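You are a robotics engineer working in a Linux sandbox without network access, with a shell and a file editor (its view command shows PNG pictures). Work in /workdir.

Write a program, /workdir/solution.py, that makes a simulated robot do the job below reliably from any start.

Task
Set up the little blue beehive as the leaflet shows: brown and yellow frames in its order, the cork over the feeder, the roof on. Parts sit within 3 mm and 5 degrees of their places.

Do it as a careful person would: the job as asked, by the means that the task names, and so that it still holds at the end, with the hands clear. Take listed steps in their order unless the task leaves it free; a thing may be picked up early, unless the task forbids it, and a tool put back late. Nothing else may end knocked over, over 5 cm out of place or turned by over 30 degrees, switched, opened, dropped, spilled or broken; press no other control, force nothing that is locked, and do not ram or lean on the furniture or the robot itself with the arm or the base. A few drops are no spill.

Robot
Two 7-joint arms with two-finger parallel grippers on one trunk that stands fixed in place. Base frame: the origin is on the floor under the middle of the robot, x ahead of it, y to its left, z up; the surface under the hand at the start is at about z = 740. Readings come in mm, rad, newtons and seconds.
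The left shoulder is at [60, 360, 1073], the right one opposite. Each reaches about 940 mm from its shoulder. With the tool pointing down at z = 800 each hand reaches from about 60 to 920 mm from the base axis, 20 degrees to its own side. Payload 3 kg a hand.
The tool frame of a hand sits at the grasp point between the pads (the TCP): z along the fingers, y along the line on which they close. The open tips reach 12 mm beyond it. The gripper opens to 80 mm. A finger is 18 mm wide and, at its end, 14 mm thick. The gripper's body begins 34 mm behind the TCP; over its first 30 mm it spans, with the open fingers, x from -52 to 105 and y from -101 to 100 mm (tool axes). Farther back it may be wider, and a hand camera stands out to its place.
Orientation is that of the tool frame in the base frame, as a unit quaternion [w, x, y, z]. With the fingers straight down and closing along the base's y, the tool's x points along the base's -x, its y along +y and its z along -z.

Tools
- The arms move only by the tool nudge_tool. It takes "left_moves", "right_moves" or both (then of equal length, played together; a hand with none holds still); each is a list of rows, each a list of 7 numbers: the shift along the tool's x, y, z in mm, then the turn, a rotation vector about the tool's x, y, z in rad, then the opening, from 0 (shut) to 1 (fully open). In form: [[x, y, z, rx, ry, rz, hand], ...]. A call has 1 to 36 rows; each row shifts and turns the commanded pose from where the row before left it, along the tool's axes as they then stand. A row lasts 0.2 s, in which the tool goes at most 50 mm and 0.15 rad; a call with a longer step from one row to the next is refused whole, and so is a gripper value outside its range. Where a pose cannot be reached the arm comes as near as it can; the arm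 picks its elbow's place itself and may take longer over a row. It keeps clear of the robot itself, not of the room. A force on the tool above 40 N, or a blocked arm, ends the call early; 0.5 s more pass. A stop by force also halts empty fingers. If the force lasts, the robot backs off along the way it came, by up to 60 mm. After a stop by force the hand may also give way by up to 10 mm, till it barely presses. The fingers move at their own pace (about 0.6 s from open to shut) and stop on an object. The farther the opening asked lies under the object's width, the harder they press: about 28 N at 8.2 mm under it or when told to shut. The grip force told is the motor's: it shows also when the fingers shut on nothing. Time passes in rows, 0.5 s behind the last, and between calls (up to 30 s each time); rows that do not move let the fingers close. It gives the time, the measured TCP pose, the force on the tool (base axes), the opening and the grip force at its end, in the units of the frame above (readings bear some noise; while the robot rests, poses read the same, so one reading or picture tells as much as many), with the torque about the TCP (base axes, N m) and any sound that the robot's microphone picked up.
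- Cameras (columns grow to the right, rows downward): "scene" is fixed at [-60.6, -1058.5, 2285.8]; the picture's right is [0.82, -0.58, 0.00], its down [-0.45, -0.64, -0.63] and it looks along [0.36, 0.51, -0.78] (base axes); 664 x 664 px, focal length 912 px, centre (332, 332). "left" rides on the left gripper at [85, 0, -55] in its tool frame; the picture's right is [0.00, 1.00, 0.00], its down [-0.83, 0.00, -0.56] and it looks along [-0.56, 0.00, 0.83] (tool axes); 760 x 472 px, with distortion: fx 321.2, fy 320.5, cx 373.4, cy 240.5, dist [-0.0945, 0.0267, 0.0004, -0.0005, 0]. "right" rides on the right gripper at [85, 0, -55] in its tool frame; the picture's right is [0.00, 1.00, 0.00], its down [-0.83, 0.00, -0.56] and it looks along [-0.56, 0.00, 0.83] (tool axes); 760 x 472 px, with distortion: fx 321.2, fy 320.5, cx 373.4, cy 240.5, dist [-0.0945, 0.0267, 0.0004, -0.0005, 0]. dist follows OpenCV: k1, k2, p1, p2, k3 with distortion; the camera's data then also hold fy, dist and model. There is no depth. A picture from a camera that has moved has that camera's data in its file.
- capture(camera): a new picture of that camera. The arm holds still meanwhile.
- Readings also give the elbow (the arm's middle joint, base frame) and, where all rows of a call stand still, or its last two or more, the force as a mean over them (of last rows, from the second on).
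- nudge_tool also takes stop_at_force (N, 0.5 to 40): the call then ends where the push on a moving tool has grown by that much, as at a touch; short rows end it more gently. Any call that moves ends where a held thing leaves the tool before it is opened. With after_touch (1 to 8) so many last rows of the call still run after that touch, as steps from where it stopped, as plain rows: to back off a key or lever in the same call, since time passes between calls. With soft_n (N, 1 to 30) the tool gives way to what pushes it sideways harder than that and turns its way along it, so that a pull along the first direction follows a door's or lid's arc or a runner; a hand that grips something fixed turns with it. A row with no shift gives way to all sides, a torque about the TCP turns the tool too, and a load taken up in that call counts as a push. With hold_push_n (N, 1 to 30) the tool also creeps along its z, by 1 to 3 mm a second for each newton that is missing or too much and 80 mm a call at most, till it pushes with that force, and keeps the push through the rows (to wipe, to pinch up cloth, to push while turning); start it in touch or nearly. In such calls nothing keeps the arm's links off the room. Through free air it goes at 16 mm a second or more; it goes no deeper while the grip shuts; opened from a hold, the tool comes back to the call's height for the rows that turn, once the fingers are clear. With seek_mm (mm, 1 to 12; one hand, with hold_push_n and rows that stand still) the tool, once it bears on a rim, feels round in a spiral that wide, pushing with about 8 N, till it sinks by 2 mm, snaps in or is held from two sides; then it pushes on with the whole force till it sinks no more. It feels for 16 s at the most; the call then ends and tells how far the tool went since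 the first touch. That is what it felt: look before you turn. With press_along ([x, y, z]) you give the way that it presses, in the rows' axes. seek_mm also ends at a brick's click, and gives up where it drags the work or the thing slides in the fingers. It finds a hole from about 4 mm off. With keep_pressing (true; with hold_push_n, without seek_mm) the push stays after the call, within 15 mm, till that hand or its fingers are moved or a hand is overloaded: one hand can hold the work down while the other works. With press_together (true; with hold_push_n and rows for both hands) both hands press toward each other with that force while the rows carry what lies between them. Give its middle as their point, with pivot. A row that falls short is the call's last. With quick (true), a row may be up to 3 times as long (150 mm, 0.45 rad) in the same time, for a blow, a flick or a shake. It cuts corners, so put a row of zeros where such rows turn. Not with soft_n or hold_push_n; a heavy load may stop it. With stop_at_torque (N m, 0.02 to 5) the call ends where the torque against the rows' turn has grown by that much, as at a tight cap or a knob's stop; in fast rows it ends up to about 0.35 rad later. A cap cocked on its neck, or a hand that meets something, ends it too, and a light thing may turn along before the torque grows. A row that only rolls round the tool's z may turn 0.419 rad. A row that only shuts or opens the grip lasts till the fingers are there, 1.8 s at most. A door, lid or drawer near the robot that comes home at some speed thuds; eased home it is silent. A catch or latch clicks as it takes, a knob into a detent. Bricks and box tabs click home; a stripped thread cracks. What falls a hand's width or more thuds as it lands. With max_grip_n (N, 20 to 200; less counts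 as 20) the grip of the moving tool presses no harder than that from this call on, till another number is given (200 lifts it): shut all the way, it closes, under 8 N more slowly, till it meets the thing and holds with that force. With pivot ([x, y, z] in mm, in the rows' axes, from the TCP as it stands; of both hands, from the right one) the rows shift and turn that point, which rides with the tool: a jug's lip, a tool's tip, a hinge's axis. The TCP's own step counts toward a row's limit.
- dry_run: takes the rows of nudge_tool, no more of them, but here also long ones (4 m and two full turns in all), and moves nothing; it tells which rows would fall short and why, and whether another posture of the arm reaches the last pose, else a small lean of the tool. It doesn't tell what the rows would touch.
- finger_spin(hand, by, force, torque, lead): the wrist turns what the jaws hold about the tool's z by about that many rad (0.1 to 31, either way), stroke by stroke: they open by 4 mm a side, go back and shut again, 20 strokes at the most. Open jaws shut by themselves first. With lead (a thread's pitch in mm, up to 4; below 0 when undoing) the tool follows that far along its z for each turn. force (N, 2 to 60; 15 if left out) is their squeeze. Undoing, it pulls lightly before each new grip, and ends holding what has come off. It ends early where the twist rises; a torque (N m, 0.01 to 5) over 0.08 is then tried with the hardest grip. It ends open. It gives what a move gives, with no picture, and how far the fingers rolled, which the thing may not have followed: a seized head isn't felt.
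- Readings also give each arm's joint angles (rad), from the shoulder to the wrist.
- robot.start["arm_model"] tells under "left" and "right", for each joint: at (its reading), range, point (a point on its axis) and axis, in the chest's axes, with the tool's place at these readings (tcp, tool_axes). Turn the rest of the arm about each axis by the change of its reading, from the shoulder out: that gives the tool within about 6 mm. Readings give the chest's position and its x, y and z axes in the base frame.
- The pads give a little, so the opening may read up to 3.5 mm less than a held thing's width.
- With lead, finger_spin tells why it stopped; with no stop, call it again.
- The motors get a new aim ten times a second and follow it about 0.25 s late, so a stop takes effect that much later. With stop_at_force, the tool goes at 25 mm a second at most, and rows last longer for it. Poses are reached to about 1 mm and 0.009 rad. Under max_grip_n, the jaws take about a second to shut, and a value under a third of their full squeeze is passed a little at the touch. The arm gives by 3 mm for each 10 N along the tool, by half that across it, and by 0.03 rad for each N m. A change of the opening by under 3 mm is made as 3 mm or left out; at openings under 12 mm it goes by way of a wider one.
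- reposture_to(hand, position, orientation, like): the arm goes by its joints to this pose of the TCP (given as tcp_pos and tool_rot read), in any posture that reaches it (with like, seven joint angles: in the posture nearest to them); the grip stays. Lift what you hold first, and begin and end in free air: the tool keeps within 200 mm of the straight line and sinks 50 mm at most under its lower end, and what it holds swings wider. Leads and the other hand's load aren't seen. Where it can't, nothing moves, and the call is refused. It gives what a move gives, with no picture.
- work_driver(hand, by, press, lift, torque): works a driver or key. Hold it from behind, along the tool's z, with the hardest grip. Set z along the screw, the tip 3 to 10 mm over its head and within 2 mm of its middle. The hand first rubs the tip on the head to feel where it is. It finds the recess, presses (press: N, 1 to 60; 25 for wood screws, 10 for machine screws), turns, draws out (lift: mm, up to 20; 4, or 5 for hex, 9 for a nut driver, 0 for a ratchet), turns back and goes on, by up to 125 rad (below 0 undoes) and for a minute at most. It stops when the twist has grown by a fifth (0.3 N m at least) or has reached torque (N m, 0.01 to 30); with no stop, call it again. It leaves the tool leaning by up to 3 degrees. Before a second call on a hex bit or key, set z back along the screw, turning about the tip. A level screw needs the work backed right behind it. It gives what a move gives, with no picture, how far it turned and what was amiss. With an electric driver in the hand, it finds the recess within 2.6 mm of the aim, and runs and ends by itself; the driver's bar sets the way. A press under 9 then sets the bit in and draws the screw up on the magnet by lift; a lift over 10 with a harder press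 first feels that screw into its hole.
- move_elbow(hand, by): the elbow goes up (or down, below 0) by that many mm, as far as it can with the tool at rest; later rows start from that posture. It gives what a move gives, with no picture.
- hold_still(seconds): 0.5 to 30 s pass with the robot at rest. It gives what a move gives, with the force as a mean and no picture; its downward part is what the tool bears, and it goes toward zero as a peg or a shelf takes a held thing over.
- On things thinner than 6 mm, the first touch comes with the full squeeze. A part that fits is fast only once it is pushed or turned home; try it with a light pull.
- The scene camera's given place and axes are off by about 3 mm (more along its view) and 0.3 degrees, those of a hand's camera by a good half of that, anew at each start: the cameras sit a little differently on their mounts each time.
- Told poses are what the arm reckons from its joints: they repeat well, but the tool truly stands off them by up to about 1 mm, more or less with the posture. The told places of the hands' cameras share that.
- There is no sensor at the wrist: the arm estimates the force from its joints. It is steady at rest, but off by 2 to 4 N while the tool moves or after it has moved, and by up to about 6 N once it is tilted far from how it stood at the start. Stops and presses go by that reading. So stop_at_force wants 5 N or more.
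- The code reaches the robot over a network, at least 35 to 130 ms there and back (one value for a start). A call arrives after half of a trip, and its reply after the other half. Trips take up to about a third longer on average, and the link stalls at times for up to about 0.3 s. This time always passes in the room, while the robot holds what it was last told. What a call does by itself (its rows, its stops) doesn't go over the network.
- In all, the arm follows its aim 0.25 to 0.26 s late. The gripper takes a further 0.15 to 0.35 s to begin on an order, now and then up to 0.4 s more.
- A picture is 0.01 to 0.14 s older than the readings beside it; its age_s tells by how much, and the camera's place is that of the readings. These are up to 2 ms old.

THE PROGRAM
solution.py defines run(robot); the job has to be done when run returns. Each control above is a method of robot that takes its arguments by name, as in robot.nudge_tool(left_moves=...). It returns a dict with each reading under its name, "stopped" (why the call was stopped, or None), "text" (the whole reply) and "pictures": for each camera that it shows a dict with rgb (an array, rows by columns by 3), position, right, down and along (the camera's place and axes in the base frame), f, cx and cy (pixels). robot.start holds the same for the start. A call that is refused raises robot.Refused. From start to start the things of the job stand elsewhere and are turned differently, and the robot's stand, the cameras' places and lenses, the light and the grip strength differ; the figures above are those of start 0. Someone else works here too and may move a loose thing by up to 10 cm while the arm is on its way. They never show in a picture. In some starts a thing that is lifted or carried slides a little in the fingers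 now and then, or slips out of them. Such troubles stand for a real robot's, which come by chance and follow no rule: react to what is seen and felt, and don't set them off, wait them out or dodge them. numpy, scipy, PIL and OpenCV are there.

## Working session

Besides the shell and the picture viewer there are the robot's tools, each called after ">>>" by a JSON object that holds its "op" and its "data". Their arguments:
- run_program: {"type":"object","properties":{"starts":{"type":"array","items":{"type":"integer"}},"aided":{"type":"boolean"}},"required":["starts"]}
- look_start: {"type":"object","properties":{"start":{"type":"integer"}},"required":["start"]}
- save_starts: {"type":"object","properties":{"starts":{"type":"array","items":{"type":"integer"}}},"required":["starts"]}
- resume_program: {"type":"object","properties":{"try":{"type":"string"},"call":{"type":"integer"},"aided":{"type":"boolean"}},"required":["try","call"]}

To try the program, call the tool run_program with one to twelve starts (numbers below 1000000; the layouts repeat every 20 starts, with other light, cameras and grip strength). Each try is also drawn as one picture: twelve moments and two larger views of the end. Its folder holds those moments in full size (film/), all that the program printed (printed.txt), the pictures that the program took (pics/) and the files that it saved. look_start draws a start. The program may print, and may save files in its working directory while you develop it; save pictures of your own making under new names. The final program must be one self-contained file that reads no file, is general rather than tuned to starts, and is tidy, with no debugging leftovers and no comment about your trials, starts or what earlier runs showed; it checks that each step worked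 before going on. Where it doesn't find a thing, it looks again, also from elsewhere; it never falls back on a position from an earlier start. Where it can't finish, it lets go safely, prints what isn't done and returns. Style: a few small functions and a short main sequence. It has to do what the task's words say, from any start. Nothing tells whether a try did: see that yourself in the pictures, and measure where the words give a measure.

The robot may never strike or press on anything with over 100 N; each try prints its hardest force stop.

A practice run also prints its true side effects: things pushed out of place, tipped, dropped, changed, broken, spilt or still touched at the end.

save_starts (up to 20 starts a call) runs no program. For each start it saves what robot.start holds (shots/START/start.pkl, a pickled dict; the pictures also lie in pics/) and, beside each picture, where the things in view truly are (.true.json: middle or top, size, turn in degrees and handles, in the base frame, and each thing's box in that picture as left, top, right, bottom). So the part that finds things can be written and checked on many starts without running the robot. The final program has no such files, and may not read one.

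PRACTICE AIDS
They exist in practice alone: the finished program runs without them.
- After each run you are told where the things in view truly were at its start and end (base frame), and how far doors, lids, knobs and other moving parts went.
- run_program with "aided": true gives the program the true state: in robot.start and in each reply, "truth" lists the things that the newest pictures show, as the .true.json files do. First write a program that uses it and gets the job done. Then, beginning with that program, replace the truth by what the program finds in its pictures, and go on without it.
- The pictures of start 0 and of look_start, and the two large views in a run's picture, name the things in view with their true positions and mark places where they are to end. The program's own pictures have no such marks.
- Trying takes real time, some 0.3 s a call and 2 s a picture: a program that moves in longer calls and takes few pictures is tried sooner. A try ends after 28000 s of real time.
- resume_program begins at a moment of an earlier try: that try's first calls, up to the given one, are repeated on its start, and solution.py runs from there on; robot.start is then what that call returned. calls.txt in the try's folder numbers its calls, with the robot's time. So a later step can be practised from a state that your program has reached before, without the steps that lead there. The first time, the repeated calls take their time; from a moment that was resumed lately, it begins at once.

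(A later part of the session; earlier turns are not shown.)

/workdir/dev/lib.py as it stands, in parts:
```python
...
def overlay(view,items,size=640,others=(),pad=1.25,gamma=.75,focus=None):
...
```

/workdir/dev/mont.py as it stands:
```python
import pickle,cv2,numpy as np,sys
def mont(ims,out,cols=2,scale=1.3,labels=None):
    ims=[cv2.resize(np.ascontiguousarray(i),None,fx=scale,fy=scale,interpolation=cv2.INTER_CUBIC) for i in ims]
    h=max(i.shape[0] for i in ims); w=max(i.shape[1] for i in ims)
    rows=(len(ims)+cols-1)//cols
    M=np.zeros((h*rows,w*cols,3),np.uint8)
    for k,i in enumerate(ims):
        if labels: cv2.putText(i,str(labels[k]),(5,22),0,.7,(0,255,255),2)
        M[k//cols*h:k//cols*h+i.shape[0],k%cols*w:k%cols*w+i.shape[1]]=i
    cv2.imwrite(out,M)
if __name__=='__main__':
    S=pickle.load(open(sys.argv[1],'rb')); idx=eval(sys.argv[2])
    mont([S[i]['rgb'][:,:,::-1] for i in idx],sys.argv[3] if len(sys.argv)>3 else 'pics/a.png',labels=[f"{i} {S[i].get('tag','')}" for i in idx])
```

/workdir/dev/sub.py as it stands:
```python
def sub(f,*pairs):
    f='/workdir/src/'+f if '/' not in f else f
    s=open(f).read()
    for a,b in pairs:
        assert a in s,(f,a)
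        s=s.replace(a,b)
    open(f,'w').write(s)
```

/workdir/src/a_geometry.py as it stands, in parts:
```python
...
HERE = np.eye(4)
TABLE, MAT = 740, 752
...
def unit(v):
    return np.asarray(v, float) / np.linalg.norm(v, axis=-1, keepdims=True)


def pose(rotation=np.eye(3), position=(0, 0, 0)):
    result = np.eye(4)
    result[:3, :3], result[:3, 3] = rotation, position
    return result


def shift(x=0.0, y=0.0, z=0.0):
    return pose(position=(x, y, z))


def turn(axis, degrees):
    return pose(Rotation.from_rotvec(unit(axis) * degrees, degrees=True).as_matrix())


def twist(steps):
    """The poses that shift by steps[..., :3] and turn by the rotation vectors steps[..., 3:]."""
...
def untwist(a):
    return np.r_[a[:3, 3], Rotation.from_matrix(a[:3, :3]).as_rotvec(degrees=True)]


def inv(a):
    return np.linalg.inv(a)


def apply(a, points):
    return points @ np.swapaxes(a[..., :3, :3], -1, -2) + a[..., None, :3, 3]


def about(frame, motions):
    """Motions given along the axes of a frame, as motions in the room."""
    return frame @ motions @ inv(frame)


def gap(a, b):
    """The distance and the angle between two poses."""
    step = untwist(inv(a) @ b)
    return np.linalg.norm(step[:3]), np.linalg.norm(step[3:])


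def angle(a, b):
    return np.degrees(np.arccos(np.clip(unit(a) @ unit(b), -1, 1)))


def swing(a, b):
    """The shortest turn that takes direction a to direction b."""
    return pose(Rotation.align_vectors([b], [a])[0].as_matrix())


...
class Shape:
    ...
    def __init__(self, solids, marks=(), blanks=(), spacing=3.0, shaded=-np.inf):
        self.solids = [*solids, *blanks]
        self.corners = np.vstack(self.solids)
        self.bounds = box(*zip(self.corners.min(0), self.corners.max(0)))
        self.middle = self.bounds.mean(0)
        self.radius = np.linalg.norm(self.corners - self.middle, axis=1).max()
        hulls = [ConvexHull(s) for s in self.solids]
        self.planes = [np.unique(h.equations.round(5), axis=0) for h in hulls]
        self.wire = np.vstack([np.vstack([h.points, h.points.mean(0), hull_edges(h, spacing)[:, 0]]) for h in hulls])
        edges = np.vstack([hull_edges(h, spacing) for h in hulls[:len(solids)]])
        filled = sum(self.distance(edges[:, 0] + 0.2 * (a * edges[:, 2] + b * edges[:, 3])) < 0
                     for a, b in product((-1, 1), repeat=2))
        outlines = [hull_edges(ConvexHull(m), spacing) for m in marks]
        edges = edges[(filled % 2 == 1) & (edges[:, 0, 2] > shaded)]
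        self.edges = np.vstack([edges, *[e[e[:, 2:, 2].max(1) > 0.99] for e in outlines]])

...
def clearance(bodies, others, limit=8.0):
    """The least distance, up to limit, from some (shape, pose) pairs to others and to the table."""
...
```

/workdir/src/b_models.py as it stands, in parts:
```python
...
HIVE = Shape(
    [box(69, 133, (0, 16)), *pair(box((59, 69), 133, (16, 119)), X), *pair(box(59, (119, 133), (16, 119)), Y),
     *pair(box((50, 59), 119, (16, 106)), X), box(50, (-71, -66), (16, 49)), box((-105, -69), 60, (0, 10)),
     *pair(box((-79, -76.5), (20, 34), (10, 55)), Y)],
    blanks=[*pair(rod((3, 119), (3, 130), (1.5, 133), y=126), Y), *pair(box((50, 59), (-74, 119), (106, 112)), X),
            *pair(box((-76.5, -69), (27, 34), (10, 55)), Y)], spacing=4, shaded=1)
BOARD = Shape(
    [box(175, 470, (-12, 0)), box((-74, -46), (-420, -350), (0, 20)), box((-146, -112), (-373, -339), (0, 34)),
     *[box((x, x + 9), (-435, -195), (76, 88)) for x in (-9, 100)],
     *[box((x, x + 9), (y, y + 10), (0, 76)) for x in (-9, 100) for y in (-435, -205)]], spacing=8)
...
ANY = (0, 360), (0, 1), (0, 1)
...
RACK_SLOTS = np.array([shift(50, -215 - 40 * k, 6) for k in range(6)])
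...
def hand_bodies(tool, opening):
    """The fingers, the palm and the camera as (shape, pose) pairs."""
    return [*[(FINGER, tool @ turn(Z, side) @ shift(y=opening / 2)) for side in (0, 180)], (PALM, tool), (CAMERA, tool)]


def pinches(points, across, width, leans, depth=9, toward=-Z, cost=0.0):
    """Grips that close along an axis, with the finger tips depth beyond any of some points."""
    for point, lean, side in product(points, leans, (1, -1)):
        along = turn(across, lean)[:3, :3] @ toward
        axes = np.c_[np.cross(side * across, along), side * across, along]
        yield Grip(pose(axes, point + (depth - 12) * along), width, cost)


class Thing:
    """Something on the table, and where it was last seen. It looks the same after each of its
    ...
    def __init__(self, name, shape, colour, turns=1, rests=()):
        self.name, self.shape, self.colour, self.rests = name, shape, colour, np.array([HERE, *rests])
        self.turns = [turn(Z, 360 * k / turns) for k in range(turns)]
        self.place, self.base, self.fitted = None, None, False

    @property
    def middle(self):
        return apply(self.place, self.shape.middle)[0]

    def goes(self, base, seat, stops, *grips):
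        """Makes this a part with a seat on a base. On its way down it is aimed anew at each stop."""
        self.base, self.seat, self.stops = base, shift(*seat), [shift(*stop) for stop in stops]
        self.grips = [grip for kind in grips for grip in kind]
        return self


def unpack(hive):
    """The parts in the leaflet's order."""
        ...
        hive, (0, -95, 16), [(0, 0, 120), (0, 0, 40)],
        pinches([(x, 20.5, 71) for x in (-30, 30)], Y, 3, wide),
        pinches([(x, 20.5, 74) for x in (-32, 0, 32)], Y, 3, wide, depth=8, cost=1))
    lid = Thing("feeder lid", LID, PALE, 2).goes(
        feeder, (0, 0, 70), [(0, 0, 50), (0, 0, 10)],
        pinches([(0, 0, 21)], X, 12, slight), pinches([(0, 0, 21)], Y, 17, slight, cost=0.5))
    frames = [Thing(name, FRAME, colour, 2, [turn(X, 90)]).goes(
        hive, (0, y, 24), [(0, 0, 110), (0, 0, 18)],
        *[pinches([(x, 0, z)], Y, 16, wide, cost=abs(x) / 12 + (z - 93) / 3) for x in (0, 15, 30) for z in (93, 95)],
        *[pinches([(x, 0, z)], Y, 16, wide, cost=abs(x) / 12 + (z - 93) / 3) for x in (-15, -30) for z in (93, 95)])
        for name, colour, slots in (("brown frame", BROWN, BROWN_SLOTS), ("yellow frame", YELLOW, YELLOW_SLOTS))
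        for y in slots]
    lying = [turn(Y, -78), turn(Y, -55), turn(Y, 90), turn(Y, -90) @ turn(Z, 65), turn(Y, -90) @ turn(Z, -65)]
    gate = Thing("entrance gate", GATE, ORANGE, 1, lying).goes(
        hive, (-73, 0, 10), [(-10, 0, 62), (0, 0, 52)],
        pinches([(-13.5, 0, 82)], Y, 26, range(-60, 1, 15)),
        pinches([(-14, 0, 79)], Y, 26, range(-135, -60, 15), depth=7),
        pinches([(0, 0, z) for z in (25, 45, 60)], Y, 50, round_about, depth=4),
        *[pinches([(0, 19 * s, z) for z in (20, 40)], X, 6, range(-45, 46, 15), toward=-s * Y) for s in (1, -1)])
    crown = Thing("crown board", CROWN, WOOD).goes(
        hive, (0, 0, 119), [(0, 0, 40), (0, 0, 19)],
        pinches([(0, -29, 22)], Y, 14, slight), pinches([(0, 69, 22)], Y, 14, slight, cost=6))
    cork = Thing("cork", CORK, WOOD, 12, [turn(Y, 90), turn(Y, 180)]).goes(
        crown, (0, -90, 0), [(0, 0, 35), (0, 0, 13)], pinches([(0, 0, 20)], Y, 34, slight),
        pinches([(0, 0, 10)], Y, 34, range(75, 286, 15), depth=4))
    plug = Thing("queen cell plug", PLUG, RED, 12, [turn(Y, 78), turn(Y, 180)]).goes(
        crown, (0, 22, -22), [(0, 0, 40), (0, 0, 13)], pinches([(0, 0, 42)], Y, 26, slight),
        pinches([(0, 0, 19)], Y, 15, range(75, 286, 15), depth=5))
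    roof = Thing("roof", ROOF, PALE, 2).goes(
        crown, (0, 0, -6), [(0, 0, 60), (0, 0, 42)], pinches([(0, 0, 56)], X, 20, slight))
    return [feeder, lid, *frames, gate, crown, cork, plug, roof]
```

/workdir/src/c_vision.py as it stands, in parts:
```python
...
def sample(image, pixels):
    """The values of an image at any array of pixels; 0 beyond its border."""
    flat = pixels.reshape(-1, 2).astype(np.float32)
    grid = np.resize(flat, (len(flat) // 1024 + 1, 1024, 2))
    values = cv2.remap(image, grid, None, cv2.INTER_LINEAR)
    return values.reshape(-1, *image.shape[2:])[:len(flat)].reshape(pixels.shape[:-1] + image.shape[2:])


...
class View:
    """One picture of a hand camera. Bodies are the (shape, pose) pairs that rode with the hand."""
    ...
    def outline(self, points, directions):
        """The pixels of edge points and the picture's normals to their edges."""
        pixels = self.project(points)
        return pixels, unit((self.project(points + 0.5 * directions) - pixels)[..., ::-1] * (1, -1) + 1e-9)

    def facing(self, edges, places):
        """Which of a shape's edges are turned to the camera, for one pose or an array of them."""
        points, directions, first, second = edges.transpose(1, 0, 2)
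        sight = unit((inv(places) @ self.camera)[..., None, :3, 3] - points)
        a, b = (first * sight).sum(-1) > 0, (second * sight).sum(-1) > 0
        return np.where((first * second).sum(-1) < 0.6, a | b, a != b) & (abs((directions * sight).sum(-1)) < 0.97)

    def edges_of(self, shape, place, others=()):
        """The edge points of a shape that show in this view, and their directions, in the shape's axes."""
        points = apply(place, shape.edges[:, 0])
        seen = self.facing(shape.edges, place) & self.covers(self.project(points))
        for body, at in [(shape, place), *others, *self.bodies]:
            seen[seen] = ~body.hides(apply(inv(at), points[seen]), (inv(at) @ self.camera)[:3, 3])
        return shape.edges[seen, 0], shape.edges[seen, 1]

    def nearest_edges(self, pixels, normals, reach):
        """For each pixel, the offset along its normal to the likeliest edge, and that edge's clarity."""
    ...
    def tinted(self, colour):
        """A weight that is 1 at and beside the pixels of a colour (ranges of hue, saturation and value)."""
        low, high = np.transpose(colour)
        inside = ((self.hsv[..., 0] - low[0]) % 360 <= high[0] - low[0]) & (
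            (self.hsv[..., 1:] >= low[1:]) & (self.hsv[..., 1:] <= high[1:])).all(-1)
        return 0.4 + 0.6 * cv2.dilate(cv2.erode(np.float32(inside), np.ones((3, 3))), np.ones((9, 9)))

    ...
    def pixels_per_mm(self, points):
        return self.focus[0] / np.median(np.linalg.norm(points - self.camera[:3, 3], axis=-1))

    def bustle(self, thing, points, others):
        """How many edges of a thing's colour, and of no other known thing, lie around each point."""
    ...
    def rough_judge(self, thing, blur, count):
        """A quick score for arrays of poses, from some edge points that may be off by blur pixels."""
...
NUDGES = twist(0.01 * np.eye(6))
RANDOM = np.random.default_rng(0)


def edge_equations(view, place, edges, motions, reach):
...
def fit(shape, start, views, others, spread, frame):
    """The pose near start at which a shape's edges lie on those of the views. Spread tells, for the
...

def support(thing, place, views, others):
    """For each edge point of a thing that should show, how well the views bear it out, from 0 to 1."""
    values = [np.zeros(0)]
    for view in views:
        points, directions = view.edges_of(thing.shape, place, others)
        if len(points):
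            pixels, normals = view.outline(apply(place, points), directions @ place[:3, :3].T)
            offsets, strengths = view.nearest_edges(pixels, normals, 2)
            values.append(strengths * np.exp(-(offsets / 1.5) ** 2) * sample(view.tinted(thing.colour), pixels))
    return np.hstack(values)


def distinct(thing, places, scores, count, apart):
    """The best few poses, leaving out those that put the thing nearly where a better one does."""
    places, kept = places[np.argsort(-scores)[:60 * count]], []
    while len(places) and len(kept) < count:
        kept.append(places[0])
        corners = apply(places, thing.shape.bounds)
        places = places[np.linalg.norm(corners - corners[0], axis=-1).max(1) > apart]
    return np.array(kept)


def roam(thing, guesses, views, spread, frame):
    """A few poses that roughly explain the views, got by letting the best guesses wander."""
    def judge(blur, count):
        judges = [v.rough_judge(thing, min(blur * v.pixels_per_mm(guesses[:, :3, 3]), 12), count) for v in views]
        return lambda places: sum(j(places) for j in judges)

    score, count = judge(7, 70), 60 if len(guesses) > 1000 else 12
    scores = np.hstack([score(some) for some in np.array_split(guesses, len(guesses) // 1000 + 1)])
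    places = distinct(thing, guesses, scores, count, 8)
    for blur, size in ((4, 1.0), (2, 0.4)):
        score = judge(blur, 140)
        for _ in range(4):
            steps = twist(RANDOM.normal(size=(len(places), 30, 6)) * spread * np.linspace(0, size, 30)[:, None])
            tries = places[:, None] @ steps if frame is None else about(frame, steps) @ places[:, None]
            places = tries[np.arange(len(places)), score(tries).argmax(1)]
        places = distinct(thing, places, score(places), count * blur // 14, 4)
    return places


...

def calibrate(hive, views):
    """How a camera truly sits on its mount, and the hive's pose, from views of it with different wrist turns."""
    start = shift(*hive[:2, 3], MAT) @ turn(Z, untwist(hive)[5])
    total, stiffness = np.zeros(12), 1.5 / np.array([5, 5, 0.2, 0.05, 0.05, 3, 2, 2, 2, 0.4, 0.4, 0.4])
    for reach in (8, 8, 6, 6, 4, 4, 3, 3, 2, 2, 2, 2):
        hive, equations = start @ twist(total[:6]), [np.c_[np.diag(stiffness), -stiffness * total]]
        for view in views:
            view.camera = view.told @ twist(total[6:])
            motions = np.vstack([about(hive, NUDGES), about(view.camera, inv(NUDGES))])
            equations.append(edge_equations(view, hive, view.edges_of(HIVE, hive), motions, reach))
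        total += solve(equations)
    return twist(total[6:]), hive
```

View /workdir/pics/a.png

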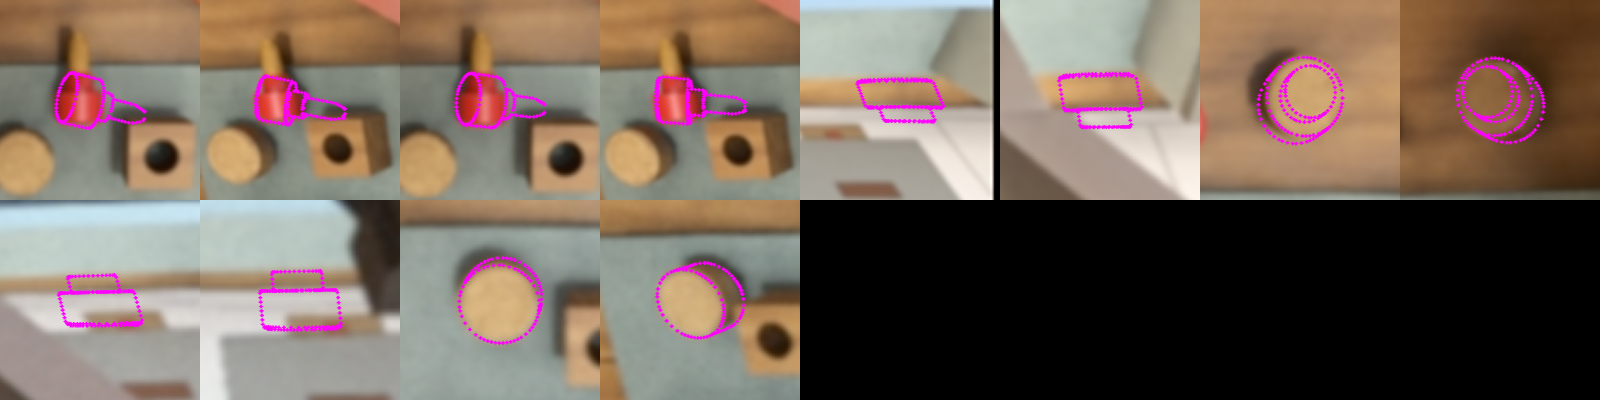

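```bash
cd /workdir/dev && python3 - <<'E'
from sub import sub
s=open('../src/c_vision.py').read()
a=s.index("def support("); b=s.index("def calibrate(")
s=s[:a]+'''def support(thing, place, views, others):
    """How much of a thing's outline (mm) the views bear out, and how much of it should show.
    Edges of one direction alone count for nothing."""
    totals = np.zeros(2)
    for view in views:
        points, directions = view.edges_of(thing.shape, place, others)
        if len(points):
            points, directions = apply(place, points), directions @ place[:3, :3].T
            lengths = thing.shape.spacing * np.linalg.norm(np.cross(directions, unit(points - view.camera[:3, 3])), axis=1)
            pixels, normals = view.outline(points, directions)
            offsets, strengths = view.nearest_edges(pixels, normals, 2)
            borne = strengths * np.exp(-(offsets / 1.5) ** 2) * sample(view.tinted(thing.colour), pixels)
            totals += [2 * np.sqrt(abs(np.linalg.det(normals.T * lengths * w @ normals))) for w in (borne, 1)]
    return totals


def distinct(thing, places, scores, count, apart):
    """The best few poses, leaving out those that put the thing nearly where a better one does."""
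    places, kept = places[np.argsort(-scores)[:60 * count]], []
    marks = thing.shape.bounds * (Z if thing.round else 1)
    while len(places) and len(kept) < count:
        kept.append(places[0])
        places = places[np.linalg.norm(apply(places, marks) - apply(places[0], marks), axis=-1).max(1) > apart]
    return np.array(kept)


def roam(thing, guesses, views, spread, frame):
    """A few poses that roughly explain the views, got by letting the best guesses wander."""
    def judge(blur, count):
        judges = [v.rough_judge(thing, min(blur * v.pixels_per_mm(guesses[:, :3, 3]), 12), count) for v in views]
        return lambda places: sum(j(places) for j in judges)

    score, count = judge(6, 80), 42 if len(guesses) > 2000 else 14
    scores = np.hstack([score(some) for some in np.array_split(guesses, len(guesses) // 1000 + 1)])
    places = distinct(thing, guesses, scores, count, 8)
    for blur, size in ((4, 1.0), (2, 0.4)):
        score = judge(blur, 140)
        for _ in range(4):
            steps = twist(RANDOM.normal(size=(len(places), 30, 6)) * spread * np.linspace(0, size, 30)[:, None])
            tries = places[:, None] @ steps if frame is None else about(frame, steps) @ places[:, None]
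            places = tries[np.arange(len(places)), score(tries).argmax(1)]
        places = distinct(thing, places, score(places), count * blur // 14 + 1, 4)
    return places


def recognise(thing, guesses, views, others, spread, frame=None, resting=False):
    """The best match of a thing in the views; the first guess is also tried as it is. Spread is
    along the axes of a frame, or the thing's own. A resting thing has to touch something."""
    matches = []
    for start in (guesses[0], *roam(thing, guesses, views, spread, frame)):
        place = fit(thing.shape, start, views, others, spread, start if frame is None else frame)
        borne, shown = support(thing, place, views, others)
        if resting:
            sunk_or_afloat = abs(clearance([(thing.shape, place)], others, 20))
            borne *= np.exp(-max(0, sunk_or_afloat - 3) / 8)
        matches.append(Match(borne - 0.25 * shown, borne / (shown + 15), place))
    return max(matches, key=lambda match: match.evidence)


def jitter(place, spread, frame=None, count=400):
    """Guesses around a pose, beginning with the pose itself."""
    steps = twist(RANDOM.normal(size=(count, 6)) * spread * np.linspace(0, 2, count)[:, None])
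    return about(place if frame is None else frame, steps) @ place


def scatter(thing, rest, views, others, low, high):
    """Guesses of a thing at rest between two corners, most of them where its colour has many edges."""
    count = int(np.clip(np.prod(np.subtract(high, low)[:2]) / 3, 1500, 20000))
    places = twist(np.outer(RANDOM.uniform(0, 360, count), np.eye(6)[5])) @ rest @ shift(*-thing.shape.middle)
    lowest = apply(places[0], thing.shape.corners)[:, 2].min()
    spots = RANDOM.uniform(low, high, size=(5 * count, 3)) - lowest * Z
    weights = sum(view.bustle(thing, spots, others) for view in views) ** 1.5 + 1e-15
    places[:, :3, 3] += RANDOM.choice(spots, count, p=weights / weights.sum())
    return places


def search(thing, views, others, low, high):
    """The best match of a thing that lies anyhow between two corners."""
    matches = [recognise(thing, scatter(thing, rest, views, others, low, high), views, others, thing.play, resting=True)
               for rest in thing.rests]
    return max(matches, key=lambda match: match.evidence)


'''+s[b:]
open('../src/c_vision.py','w').write(s)
sub('c_vision.py',
('''"""Which of a shape's edges are turned to the camera, for one pose or an array of them."""''','''"""What share of each edge's length is turned to the camera, for one pose or an array of them."""'''),
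("""        return np.where((first * second).sum(-1) < 0.6, a | b, a != b) & (abs((directions * sight).sum(-1)) < 0.97)""",
"""        return np.where((first * second).sum(-1) < 0.6, a | b, a != b) * np.sqrt(1.001 - (directions * sight).sum(-1) ** 2)"""),
("seen = self.facing(shape.edges, place) & self","seen = (self.facing(shape.edges, place) > 0.25) & self"),
("RANDOM = np.random.default_rng(0)\n","RANDOM = np.random.default_rng(0)\nMatch = namedtuple(\"Match\", \"evidence quality place\")\n"))
sub('a_geometry.py',("        self.solids = [*solids, *blanks]\n","        self.solids, self.spacing = [*solids, *blanks], spacing\n"))
sub('b_models.py',("        self.place, self.base, self.fitted = None, None, False\n",
"        self.round = turns > 2\n        self.play = np.repeat([4, np.degrees(4 / shape.radius)], 3)\n        self.place, self.base, self.fitted = None, None, False\n"),
("turn(Y, 78)","turn(Y, 82)"))
E
cat > det.py <<'E'
from lib import *
import time
NAME={'feeder':'hive feeder','cork':'cork bung','roof':'hive roof','hive':'hive body'}
def load(f,verbose=True):
    S=pickle.load(open(f+'/shots.pkl','rb')); T={t['name']:t for s in S for t in s['truth'] if 'centre' in t}
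    V=[View(s,HERE,hand_bodies(s['tcp'],s['width'])) for s in S]; others=[]; ims=[]
    hive=Thing('hive',HIVE,ANY); parts=unpack(hive); board=Thing('board',BOARD,ANY)
    t0=time.time(); vs=[V[1],V[16]]
    _,q,p=recognise(hive,scatter(hive,HERE,vs,[],(500,-250,752),(900,250,752)),vs,[],np.array([5,5,1,.2,.2,2]))
    for idx in (range(0,15),range(15,24)):
        m,h=calibrate(p,[V[idx[0]+k] for k in (2,3,4)])
        for i in idx: V[i].camera=V[i].told@m
        hive.place=h
    print(f[-7:],'hive',f'{time.time()-t0:.1f}s',round(q,2),(hive.middle-T['hive body']['centre']).round(1))
    board.place=hive.place@shift(40); known=[hive,board]
    for t,s in zip(parts[2:8],RACK_SLOTS): t.place=board.place@s; known.append(t)
    for t in [parts[k] for k in (0,1,8,9,12,11,10)]:
        t0=time.time(); others=[(k.shape,k.place) for k in known]
        vs=[V[i] for i in ((15,16) if t.name in('crown board','roof') else (0,1))]
        ev,q,t.place=search(t,vs,others,(350,-700,740),(950,650,754)); known.append(t)
        n=NAME.get(t.name,t.name); e=t.middle-T[n]['centre']; t1=time.time(); tl=round(angle(t.place[:3,2],Z))
        vs=[v for v,s in zip(V,S) if s['tag']==n]
        ms=[recognise(t,jitter(t.place,t.play),vs,others,t.play,resting=True),search(t,vs,others,np.r_[t.middle[:2]-20,740],np.r_[t.middle[:2]+20,754])]
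        ev2,q2,t.place=max(ms,key=lambda m:m.evidence)
        bad=abs(e).max()>4 or abs(tl-T[n]['tilt'])>15 or abs(t.middle-T[n]['centre']).max()>2.5 or abs(angle(t.place[:3,2],Z)-T[n]['tilt'])>5
        if bad: print('\n  BAD',n,f'{t1-t0:.1f}s',e.round(0),tl,round(q,2),f'| {time.time()-t1:.1f}s',(t.middle-T[n]['centre']).round(1),'tilt',round(angle(t.place[:3,2],Z)),T[n]['tilt'],round(q2,2))
        else: print(f"  {n.split()[-1]} {q:.2f}/{q2:.2f} {time.time()-t0:.0f}s",end='')
        ims+=[overlay(v,[(t.shape,t.place)],240) for v in vs]
    print()
    pickle.dump([k.place for k in [hive,board]+parts],open(f+'/places.pkl','wb'))
    return ims
if __name__=='__main__':
    ims=[i for f in sys.argv[2:] for i in load(f)]
    mont(ims,sys.argv[1],14,.6)
E
export OMP_NUM_THREADS=1 OPENBLAS_NUM_THREADS=1; (timeout 570 python3 det.py ../pics/a.png ../runs/006_start0 ../runs/006_start14 ../runs/007_start3 ../runs/007_start6 > /tmp/a.txt 2>&1 & timeout 570 python3 det.py ../pics/b.png ../runs/007_start{9,10,15,16} > /tmp/b.txt 2>&1; wait); cat /tmp/a.txt /tmp/b.txt
```

```text
_start0 hive 6.9s 0.52 [ 0.2 -0.4  0.6]
  feeder 0.50/0.60 9s  lid 0.59/0.78 8s  gate 0.62/0.70 37s  board 0.73/0.74 9s  roof 0.60/0.65 9s  plug 0.48/0.55 17s  bung 0.45/0.60 19s
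start14 hive 6.3s 0.54 [-0.3  0.8  0.5]
  feeder 0.43/0.53 8s  lid 0.57/0.67 7s  gate 0.45/0.50 30s  board 0.62/0.58 10s  roof 0.58/0.62 9s  plug 0.47/0.54 14s  bung 0.47/0.60 19s
_start3 hive 5.0s 0.47 [ 0.4 -0.3  0.5]
  feeder 0.59/0.67 6s  lid 0.72/0.73 7s  gate 0.62/0.58 32s  board 0.66/0.62 10s  roof 0.63/0.60 10s
  BAD queen cell plug 10.5s [ 15. -13.  -6.] 72 0.31 | 6.5s [-0.4  0.1  0.1] tilt 89 90 0.4
  bung 0.48/0.56 20s
_start6 hive 7.0s 0.56 [ 0.6 -0.6  0.5]
  feeder 0.54/0.61 8s  lid 0.69/0.71 7s  gate 0.57/0.50 38s  board 0.62/0.60 10s  roof 0.63/0.59 9s  plug 0.50/0.47 14s  bung 0.57/0.58 17s
_start9 hive 6.9s 0.61 [-0.7 -0.5  0.5]
  feeder 0.50/0.57 9s  lid 0.65/0.70 8s  gate 0.55/0.68 37s  board 0.69/0.67 10s  roof 0.65/0.65 9s  plug 0.56/0.51 16s  bung 0.47/0.51 18s
start10 hive 4.8s 0.55 [-1.2 -0.   0.6]
  feeder 0.51/0.54 8s  lid 0.60/0.65 7s  gate 0.56/0.60 31s  board 0.64/0.63 10s  roof 0.61/0.59 9s  plug 0.40/0.41 15s  bung 0.43/0.51 17s
start15 hive 6.1s 0.46 [0.  0.9 0.5]
  feeder 0.46/0.56 6s  lid 0.61/0.68 7s  gate 0.58/0.49 32s  board 0.69/0.60 9s  roof 0.61/0.59 9s  plug 0.48/0.46 17s  bung 0.44/0.50 18s
start16 hive 7.0s 0.61 [-0.1 -0.3  0.5]

  BAD hive feeder 4.8s [-8.  2. -2.] 11 0.28 | 3.7s [-0.3 -0.7 -0.7] tilt 22 22 0.64
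  lid 0.69/0.71 8s  gate 0.65/0.61 36s  board 0.70/0.67 10s  roof 0.67/0.63 9s  plug 0.52/0.52 16s  bung 0.57/0.55 18s
```

```bash
cd /workdir && cat > src/d_arm.py <<'E'


# ---------------------------------------------------------------- the arms

DOWN = turn(Y, 180)
LENS = np.array([85.0, 0.0, -55.0])
TRAVEL_HEIGHT = 1005
REACH = 705


class Trouble(Exception):
    """A step went wrong; the message tells how."""


def raised(tool):
    return shift(z=max(0, TRAVEL_HEIGHT - tool[2, 3])) @ tool


class Arm:
    def __init__(self, robot, name):
        self.robot, self.name, self.reading = robot, name, robot.start
        self.side = 1 if name == "left" else -1
        chest = np.array(robot.start["chest position"])
        self.shoulder = chest + np.array(robot.start["arm_model"][name]["point"][0]) @ robot.start["chest axes"]
        self.aim, self.opening, self.mount = self.tool, 80.0, HERE
        self.home = shift(380, 450 * self.side, 1100) @ DOWN

    @property
    def tool(self):
        rotation = Rotation.from_quat(np.roll(self.reading[self.name + "_tool_rot"], -1))
        return pose(rotation.as_matrix(), self.reading[self.name + "_tcp_pos"])

    @property
    def width(self):
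        return self.reading[self.name + "_grip_width"]

    def bearing(self, position):
        return np.degrees(np.arctan2(*(position[:2] - self.shoulder[:2])[::-1]))

    def wrist(self, tool):
        """The tool's yaw at which the wrist is in the middle of its range, and how far it is turned from there."""
        middle = self.bearing(tool[:3, 3]) - 45 * self.side
        yaw = untwist(swing(tool[:3, 2], -Z) @ tool @ DOWN)[5]
        return middle, (yaw - middle + 180) % 360 - 180

    def stretch(self, tool):
        """How far the wrist's centre is from the shoulder, here or at the height of travel."""
        offsets = [(inv(t)[:3] @ np.r_[self.shoulder, 1]) for t in (tool, raised(tool))]
        return max(np.hypot(np.hypot(x, y) - 88, z + 207) for x, y, z in offsets)

    def strain(self, tool):
        """How awkward a pose is for the arm; 0 at best."""
        return ((angle(tool[:3, 2], -Z) / 25) ** 2 + (self.wrist(tool)[1] / 100) ** 4
                + (max(0, self.stretch(tool) - REACH + 40) / 30) ** 2)

    def eased(self, tool, pivot):
        """A pose leaned about a pivot just enough to be in reach."""
        axis = np.cross(pivot - self.shoulder, Z)
        leaned = (about(shift(*pivot), turn(axis, lean)) @ tool for lean in range(0, 40, 2))
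        return next((t for t in leaned if self.stretch(t) < REACH), tool)

    def vantage(self, target, height, yaw, slant=28):
        """A tool pose at a height from which the camera sees a target slant degrees off the vertical."""
        back = (height - LENS[2] - target[2]) * np.tan(np.radians(slant)) - LENS[0]
        return self.eased(shift(*target[:2], height) @ turn(Z, self.bearing(target) + yaw) @ shift(-back) @ DOWN, target)

    def rows(self, goals, pace, swivel=7):
        """Rows through the goals, at most pace mm and swivel degrees each, that keep the wrist in its range."""
        path = [self.aim]
        for goal in goals:
            a, b = (np.r_[t[:3, 3], untwist(swing(-Z, t[:3, 2]))[3:5], sum(self.wrist(t))] for t in (path[-1], goal))
            count = int(max(np.linalg.norm((b - a)[:3]) / pace, np.linalg.norm((b - a)[3:]) / swivel)) + 1
            path += [twist([*c[:5], 0]) @ turn(Z, c[5]) @ DOWN for c in np.linspace(a, b, count + 1)[1:]]
        steps = [untwist(inv(a) @ b) for a, b in zip(path, path[1:])]
        return [[*s[:3].tolist(), *np.radians(s[3:]).tolist(), self.opening / 80] for s in steps]

    def route(self, goal):
        return raised(self.aim), raised(goal), goal

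    def reaches(self, goal):
        reply = self.robot.dry_run(**{self.name + "_moves": self.rows(self.route(goal), 150, 40)})
        return "short" not in reply["text"]

    def move(self, *goals, pace=40, touch=None):
        """Goes through some poses. With touch it may end early, where it meets that force."""
        rows = self.rows(goals, pace)
        rows += self.rows([self.aim], pace)
        for first in range(0, len(rows), 36):
            options = {"stop_at_force": touch} if touch else {}
            self.reading = self.robot.nudge_tool(**{self.name + "_moves": rows[first:first + 36]}, **options)
            if self.reading["stopped"]:
                break
        arrived = not self.reading["stopped"] and gap(self.tool, goals[-1])[0] < 5
        self.aim = goals[-1] if arrived else self.tool
        if not arrived and not touch:
            raise Trouble(f"the {self.name} arm stopped short ({self.reading['stopped'] or 'out of reach'})")
        return arrived

    def travel(self, goal):
        self.move(*self.route(goal))

    def grip(self, opening):
        self.opening = opening
        self.reading = self.robot.nudge_tool(**{self.name + "_moves": self.rows([self.aim] * 2, 1)})

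    def look(self):
        picture = self.robot.capture(camera=self.name)["pictures"][self.name]
        return View(picture, self.mount, hand_bodies(self.tool, self.width)[:3])
E
cat > src/e_plan.py <<'E'


# ---------------------------------------------------------------- choosing grips

MEETING = shift(520, 0, 1030)
APPROACH = shift(z=-35)

Hold = namedtuple("Hold", "cost arm grip turned tool rise")
Plan = namedtuple("Plan", "cost pick put relay")


def opening_for(grip, margin):
    return max(grip.width + 2 * margin, 13)


def holds(arms, part, place, skew):
    """The ways to hold a part that is at a place, the easiest first. The tool may be skew degrees off the grip."""
    ways = []
    for arm, grip, turned in product(arms, part.grips, part.turns):
        ideal = place @ turned @ grip.pose
        if angle(ideal[:3, 2], -Z) < 55:
            tool = arm.eased(ideal, ideal[:3, 3])
            if gap(tool, ideal)[1] < skew + 1 and arm.stretch(tool) < REACH:
                ways.append(Hold(grip.cost + arm.strain(tool) + gap(tool, ideal)[1], arm, grip, turned, tool, 0))
    return sorted(ways, key=lambda way: way.cost)


def fit_to_pick(hold, others):
    """A hold with the cost of a tight spot added; None if the open hand has no room."""
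    opening = opening_for(hold.grip, 4.5)
    room = clearance(hand_bodies(hold.tool, opening) + hand_bodies(hold.tool @ APPROACH, opening), others)
    return hold._replace(cost=hold.cost + (8 - room) ** 2 / 6) if room > 1 else None


def fit_to_put(hold, others):
    """A hold with the least rise over the seat at which the fingers can open; None if that is too high."""
    for rise in range(14):
        room = clearance(hand_bodies(shift(z=rise) @ hold.tool, opening_for(hold.grip, 2.5)), others, 4)
        if room > 0.9:
            return hold._replace(cost=hold.cost + rise / 2 + (4 - room) / 2, rise=rise)
        if room < rise - 13:
            break
    return None


def direct_plans(picks, puts, others):
    """Plans in which one hand carries the part all the way."""
    pairs = [(a, b) for a, b in product(picks, puts) if a.arm is b.arm and a.grip is b.grip]
    for a, b in sorted(pairs, key=lambda both: both[0].cost + both[1].cost)[:200]:
        if (pick := fit_to_pick(a, others)) and (put := fit_to_put(b, others)):
            yield Plan(pick.cost + put.cost, pick, put, None)


def meeting(giver, first, second):
    """The part's pose for a handover between two grips on it: the hands meet in a V."""
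    up, across = -unit(first[:3, 2] + second[:3, 2]), giver.side * unit(second[:3, 2] - first[:3, 2])
    return MEETING @ inv(pose(np.c_[np.cross(across, up), across, up], (first + second)[:3, 3] / 2))


def relay_plans(part, picks, puts, others):
    """Plans in which the part changes hands; their relay is the taking hand's hold."""
    picks = list(islice(filter(None, (fit_to_pick(hold, others) for hold in picks)), 40))
    puts = list(islice(filter(None, (fit_to_put(hold, others) for hold in puts)), 40))
    plans = []
    for pick, put, turned in product(picks, puts, part.turns[::len(part.turns) // 4 + 1]):
        first, second = pick.grip.pose, turned @ put.grip.pose
        if pick.arm is not put.arm and 65 < angle(first[:3, 2], second[:3, 2]) < 140:
            place = meeting(pick.arm, first, second)
            relay = put._replace(turned=turned, tool=place @ second)
            strain = pick.arm.strain(place @ first) + put.arm.strain(relay.tool)
            plans.append(Plan(pick.cost + put.cost + strain / 3 + 12, pick, put, relay))
    for plan in sorted(plans, key=lambda plan: plan.cost):
        giving, taking = (hand_bodies(t, opening_for(hold.grip, 4.5))
                          for t, hold in ((giving_pose(plan), plan.pick), (plan.relay.tool, plan.put)))
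        if clearance(giving, taking) > 4:
            yield plan


def giving_pose(plan):
    return plan.relay.tool @ inv(plan.relay.turned @ plan.relay.grip.pose) @ plan.pick.grip.pose


def plans(arms, part, others):
    """Ways to bring a part to its seat: the best direct ones, then those with a handover."""
    picks, puts = holds(arms, part, part.place, 14), holds(arms, part, part.base.place @ part.seat, 0)
    for some in (direct_plans(picks, puts, others), relay_plans(part, picks, puts, others)):
        yield from sorted(islice(some, 24), key=lambda plan: plan.cost)
E
python3 - <<'E'
import sys; sys.path.insert(0,'/workdir/dev')
from sub import sub
sub('b_models.py',
("""for x in (0, 15, 30) for z in (93, 95)],
        *[pinches([(x, 0, z)], Y, 16, wide, cost=abs(x) / 12 + (z - 93) / 3) for x in (-15, -30) for z in (93, 95)])""","""for x in (0, 15, 30) for z in (93, 95)])"""),
("cost=abs(x) / 12","cost=x / 12"),
("""        self.grips = [grip for kind in grips for grip in kind]
""","""        body = [(self.shape, shift(z=2 * TABLE))]
        self.grips = [grip for kind in grips for grip in kind
                      if clearance(hand_bodies(body[0][1] @ grip.pose, grip.width + 9), body) > 0.5]
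"""))
E
cat > dev/plan.py <<'E'
from lib import *
import time
from types import SimpleNamespace as NS
def show(h): 
    return f"{h.arm.name[0]} c{h.cost:.1f} at{(h.grip.pose[:3,3]).round()} w{h.grip.width} tilt{angle(h.tool[:3,2],-Z):.0f} wr{h.arm.wrist(h.tool)[1]:.0f} st{h.arm.stretch(h.tool):.0f} rise{h.rise}"
if __name__=='__main__':
  robot=NS(start=pickle.load(open('/workdir/shots/0/start.pkl','rb'))); arms=[Arm(robot,n) for n in ('left','right')]
  for f in sys.argv[1:]:
    hive=Thing('hive',HIVE,ANY); parts=unpack(hive); all_=[hive,Thing('board',BOARD,ANY)]+parts
    for t,p in zip(all_,pickle.load(open(f+'/places.pkl','rb'))): t.place=p
    print(f, hive.place[:2,3].round())
    for t in parts:
        t0=time.time(); p=next(plans(arms,t,[(k.shape,k.place) for k in all_ if k is not t]),None)
        print(' ',t.name[:8],f'{time.time()-t0:.0f}s',*([show(p.pick),'>',show(p.put) if p.relay else show(p.put).split(' ',1)[1].split(' at')[0]+' tilt'+show(p.put).split('tilt')[1],'RELAY' if p.relay else ''] if p else ['NONE']))
        t.place=t.base.place@t.seat
E
cd dev; export OMP_NUM_THREADS=1 OPENBLAS_NUM_THREADS=1; (timeout 570 python3 plan.py ../runs/006_start0 ../runs/007_start3  > /tmp/a.txt 2>&1 & timeout 570 python3 plan.py ../runs/007_start{10,15} > /tmp/b.txt 2>&1; wait); cat /tmp/a.txt /tmp/b.txt
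```

```text
../runs/006_start0 [705. -91.]
  feeder 3s r c0.3 at[30. 20. 74.] w3 tilt8 wr-62 st401 rise0 > c0.1 tilt0 wr-61 st630 rise0 
  feeder l 3s r c0.1 at[ 0. -1. 24.] w12 tilt7 wr-39 st446 rise0 > c0.2 tilt10 wr30 st607 rise0 
  brown fr 2s r c1.1 at[ 0.  0. 96.] w16 tilt0 wr-49 st663 rise0 > c0.3 tilt0 wr-73 st656 rise0 
  brown fr 2s r c1.1 at[ 0.  0. 96.] w16 tilt0 wr-46 st661 rise0 > c0.2 tilt0 wr-68 st630 rise0 
  brown fr 2s r c1.1 at[ 0.  0. 96.] w16 tilt0 wr-43 st661 rise0 > c5.7 tilt0 wr-66 st618 rise8 
  yellow f 7s r c2.3 at[15.  0. 96.] w16 tilt0 wr-40 st649 rise0 > c9.1 tilt0 wr-76 st658 rise12 
  yellow f 3s r c1.1 at[ 0.  0. 96.] w16 tilt0 wr-37 st668 rise0 > c5.7 tilt0 wr-71 st642 rise8 
  yellow f 4s r c0.1 at[ 0.  0. 96.] w16 tilt0 wr-34 st675 rise0 > c5.7 tilt0 wr-64 st608 rise8 
  entrance 3s NONE
  crown bo 0s l c1.5 at[ -1. -29.  25.] w14 tilt20 wr-95 st510 rise0 > c1.1 tilt20 wr81 st671 rise0 
  cork 1s r c0.0 at[ 0.  0. 23.] w34 tilt2 wr-12 st407 rise0 > c0.5 tilt0 wr-1 st598 rise0 
  queen ce 1s r c0.0 at[ 0.  0. 45.] w26 tilt1 wr-4 st438 rise0 > c0.5 tilt0 wr-10 st636 rise0 
  roof 0s l c1.9 at[ 0. -1. 59.] w20 tilt20 wr-36 st699 rise0 > c0.7 tilt20 wr-10 st671 rise0 
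../runs/007_start3 [655.  10.]
  feeder 4s r c0.9 at[-30.  20.  74.] w3 tilt7 wr-66 st447 rise0 > c0.6 tilt7 wr-72 st543 rise0 
  feeder l 1s l c0.3 at[ 0.  0. 24.] w12 tilt10 wr62 st561 rise0 > c0.0 tilt0 wr-8 st670 rise0 
  brown fr 2s r c1.2 at[ 0.  0. 96.] w16 tilt0 wr-58 st631 rise0 > c0.4 tilt0 wr-81 st666 rise0 
  brown fr 2s r c1.1 at[ 0.  0. 96.] w16 tilt0 wr-54 st623 rise0 > c0.4 tilt0 wr-77 st632 rise0 
  brown fr 3s r c1.1 at[ 0.  0. 96.] w16 tilt0 wr-51 st618 rise0 > c5.8 tilt0 wr-75 st617 rise8 
  yellow f 9s r c2.3 at[15.  0. 96.] w16 tilt0 wr-48 st601 rise0 > c9.3 tilt0 wr-84 st673 rise12 
  yellow f 3s r c1.1 at[ 0.  0. 96.] w16 tilt0 wr-44 st614 rise0 > c5.9 tilt0 wr-79 st649 rise8 
  yellow f 3s r c0.0 at[ 0.  0. 96.] w16 tilt0 wr-41 st616 rise0 > c5.8 tilt0 wr-73 st602 rise8 
  entrance 3s l c2.3 at[ 8.  0. 47.] w50 tilt2 wr-21 st700 rise0 > r c0.4 at[-14.   0.  85.] w26 tilt0 wr-81 st559 rise0 RELAY
  crown bo 0s l c0.4 at[  0. -29.  25.] w14 tilt1 wr80 st442 rise0 > c0.4 tilt0 wr78 st634 rise0 
  cork 1s r c0.1 at[ 0.  0. 23.] w34 tilt2 wr-51 st440 rise0 > c0.5 tilt0 wr-10 st587 rise0 
  queen ce 2s r c0.7 at[ 7.  0. 19.] w15 tilt4 wr-41 st398 rise0 > l c0.5 at[ 0.  0. 45.] w26 tilt0 wr14 st608 rise0 RELAY
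  roof 0s l c0.0 at[ 0.  0. 59.] w20 tilt0 wr-43 st651 rise0 > c0.0 tilt0 wr-14 st619 rise0 
../runs/007_start10 [754. -40.]
  feeder 4s r c1.9 at[-30.  20.  74.] w3 tilt7 wr-58 st525 rise0 > c0.5 tilt7 wr-65 st610 rise0 
  feeder l 2s r c0.2 at[ 0.  0. 24.] w12 tilt1 wr67 st493 rise0 > c0.0 tilt0 wr27 st656 rise0 
  brown fr 2s r c1.4 at[ 1.  0. 96.] w16 tilt14 wr-53 st665 rise0 > c0.7 tilt14 wr-74 st675 rise0 
  brown fr 2s r c1.4 at[ 1.  0. 96.] w16 tilt14 wr-50 st660 rise0 > c0.6 tilt14 wr-70 st646 rise0 
  brown fr 3s r c1.5 at[-0.  0. 96.] w16 tilt7 wr-47 st683 rise0 > c6.3 tilt7 wr-68 st656 rise9 
  yellow f 9s r c2.4 at[15.  0. 96.] w16 tilt7 wr-44 st668 rise0 > c11.1 tilt7 wr-77 st701 rise13 
  yellow f 3s r c1.6 at[ 0.  0. 96.] w16 tilt7 wr-41 st685 rise0 > c6.7 tilt7 wr-72 st683 rise9 
  yellow f 3s r c0.7 at[-0.  0. 96.] w16 tilt7 wr-38 st689 rise0 > c6.3 tilt7 wr-66 st644 rise9 
  entrance 2s l c0.6 at[ 8.  0. 62.] w50 tilt11 wr65 st668 rise0 > r c0.3 at[-14.   0.  85.] w26 tilt0 wr-73 st614 rise0 RELAY
  crown bo 0s l c0.7 at[ -1. -29.  25.] w14 tilt21 wr-21 st409 rise0 > c1.2 tilt20 wr77 st679 rise0 
  cork 1s r c0.0 at[ 0.  0. 23.] w34 tilt2 wr15 st514 rise0 > c0.5 tilt0 wr-3 st658 rise0 
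  queen ce 1s r c0.1 at[-1.  0. 45.] w26 tilt7 wr33 st461 rise0 > c1.4 tilt10 wr-11 st668 rise0 
  roof 0s l c8.2 at[ 0.  1. 59.] w20 tilt22 wr-37 st701 rise0 > c1.3 tilt20 wr-15 st690 rise0 
../runs/007_start15 [705. 111.]
  feeder 3s r c0.4 at[-30.  20.  74.] w3 tilt1 wr-78 st528 rise0 > c0.4 tilt0 wr-78 st659 rise0 
  feeder l 2s l c0.1 at[ 0.  1. 24.] w12 tilt6 wr-52 st616 rise0 > c0.2 tilt10 wr-17 st640 rise0 
  brown fr 2s r c3.3 at[-1.  0. 96.] w16 tilt28 wr-64 st611 rise0 > c2.5 tilt28 wr-85 st691 rise0 
  brown fr 2s r c1.5 at[ 1.  0. 96.] w16 tilt14 wr-61 st642 rise0 > c1.3 tilt14 wr-82 st686 rise0 
  brown fr 3s r c1.2 at[ 0.  0. 96.] w16 tilt7 wr-59 st656 rise0 > c7.1 tilt7 wr-80 st688 rise9 
  yellow f 14s NONE
  yellow f 4s r c1.8 at[-1.  0. 96.] w16 tilt21 wr-52 st592 rise0 > c8.6 tilt21 wr-83 st687 rise11 
  yellow f 3s r c0.1 at[-0.  0. 96.] w16 tilt7 wr-49 st637 rise0 > c6.5 tilt7 wr-78 st671 rise9 
  entrance 3s NONE
  crown bo 0s l c0.0 at[  0. -29.  25.] w14 tilt0 wr-15 st443 rise0 > c0.2 tilt0 wr68 st630 rise0 
  cork 1s r c0.2 at[ 0.  0. 23.] w34 tilt4 wr-36 st407 rise0 > c0.6 tilt0 wr14 st676 rise0 
  queen ce 1s r c0.1 at[-1.  0. 45.] w26 tilt9 wr14 st477 rise0 > c2.8 tilt10 wr-52 st700 rise0 
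  roof 0s l c1.6 at[ 0.  0. 59.] w20 tilt0 wr-50 st702 rise0 > c0.0 tilt0 wr-24 st620 rise0 
```

```bash
cd /workdir/dev && python3 - <<'E'
from sub import sub
sub('e_plan.py',("""    for rise in range(14):
""","""    rise = 0
    while rise < 14:
"""),("hold.cost + rise / 2 + (4 - room) / 2","hold.cost + (rise / 6) ** 2 + (4 - room) / 4"),
("""        if room < rise - 13:
            break
""","""        rise += max(1, int(1 - room))
"""),("islice(some, 24)","islice(some, 40)"))
sub('b_models.py',("width, cost)\n\n\nclass","width, cost + min(abs(lean), 30) / 50)\n\n\nclass"),
("""        *[pinches([(x, 0, z)], Y, 16, wide, cost=x / 12 + (z - 93) / 3) for x in (0, 15, 30) for z in (93, 95)])""",
"""        *[pinches([(x, 0, 91)], Y, 16, [lean], depth=depth - abs(lean) / 7, cost=x / 20 + (7 - depth) / 4)
          for x, depth, lean in product((0, 15, 30), (7, 5), wide)])"""))
E
cat > /tmp/t.py <<'E'
from plan import *
robot=NS(start=pickle.load(open('/workdir/shots/0/start.pkl','rb'))); arms=[Arm(robot,n) for n in ('left','right')]
for f in ('../runs/006_start0','../runs/007_start15'):
    hive=Thing('hive',HIVE,ANY); parts=unpack(hive); all_=[hive,Thing('board',BOARD,ANY)]+parts
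    for t,p in zip(all_,pickle.load(open(f+'/places.pkl','rb'))): t.place=p
    for t in parts[:8]: t.place=t.base.place@t.seat
    t=parts[8]; o=[(k.shape,k.place) for k in all_ if k is not t]
    print(t.place.round(2))
    H=holds(arms,t,t.place,14); P=[p for p in (fit_to_pick(h,o) for h in H) if p]; print(len(H),len(P))
    for h in P[:8]: print(show(h),h.grip.pose[:3,2])
    H=holds(arms,t,t.base.place@t.seat,0); P=[p for p in (fit_to_put(h,o) for h in H) if p]; print(len(H),len(P))
    for h in P[:40:4]: print(show(h),h.grip.pose[:3,2])
E
PYTHONPATH=. python3 /tmp/t.py
```

```text
Traceback (most recent call last):
  File "/tmp/t.py", line 1, in <module>
    from plan import *
  File "/workdir/dev/plan.py", line 1, in <module>
    from lib import *
  File "/workdir/dev/lib.py", line 3, in <module>
    for f in sorted(glob.glob('/workdir/src/*.py')): exec(compile(open(f).read(),f,'exec'),globals())
                                                     ~~~~^^^^^^^^^^^^^^^^^^^^^^^^^^^^^^^^^^^^^^^^^^^^
  File "/workdir/src/a_geometry.py", line 12, in <module>
    import cv2
ModuleNotFoundError: No module named 'cv2'
```

```bash
cd /workdir/dev && echo $PYTHONPATH; cp /tmp/t.py t.py && python3 t.py
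```

```text
[[  -0.17   -0.96    0.2   673.1 ]
 [   0.58   -0.26   -0.77 -402.51]
 [   0.79   -0.01    0.61  751.89]
 [   0.      0.      0.      1.  ]]
42 0
42 4
r c0.3 at[-14.   0.  85.] w26 tilt0 wr-71 st550 rise0 [ 0.  0. -1.]
[[   0.09    0.93   -0.36  697.92]
 [  -0.26    0.37    0.89 -179.15]
 [   0.96    0.01    0.28  751.43]
 [   0.      0.      0.      1.  ]]
66 0
40 4
l c0.2 at[-14.   0.  85.] w26 tilt0 wr69 st542 rise0 [ 0.  0. -1.]
```

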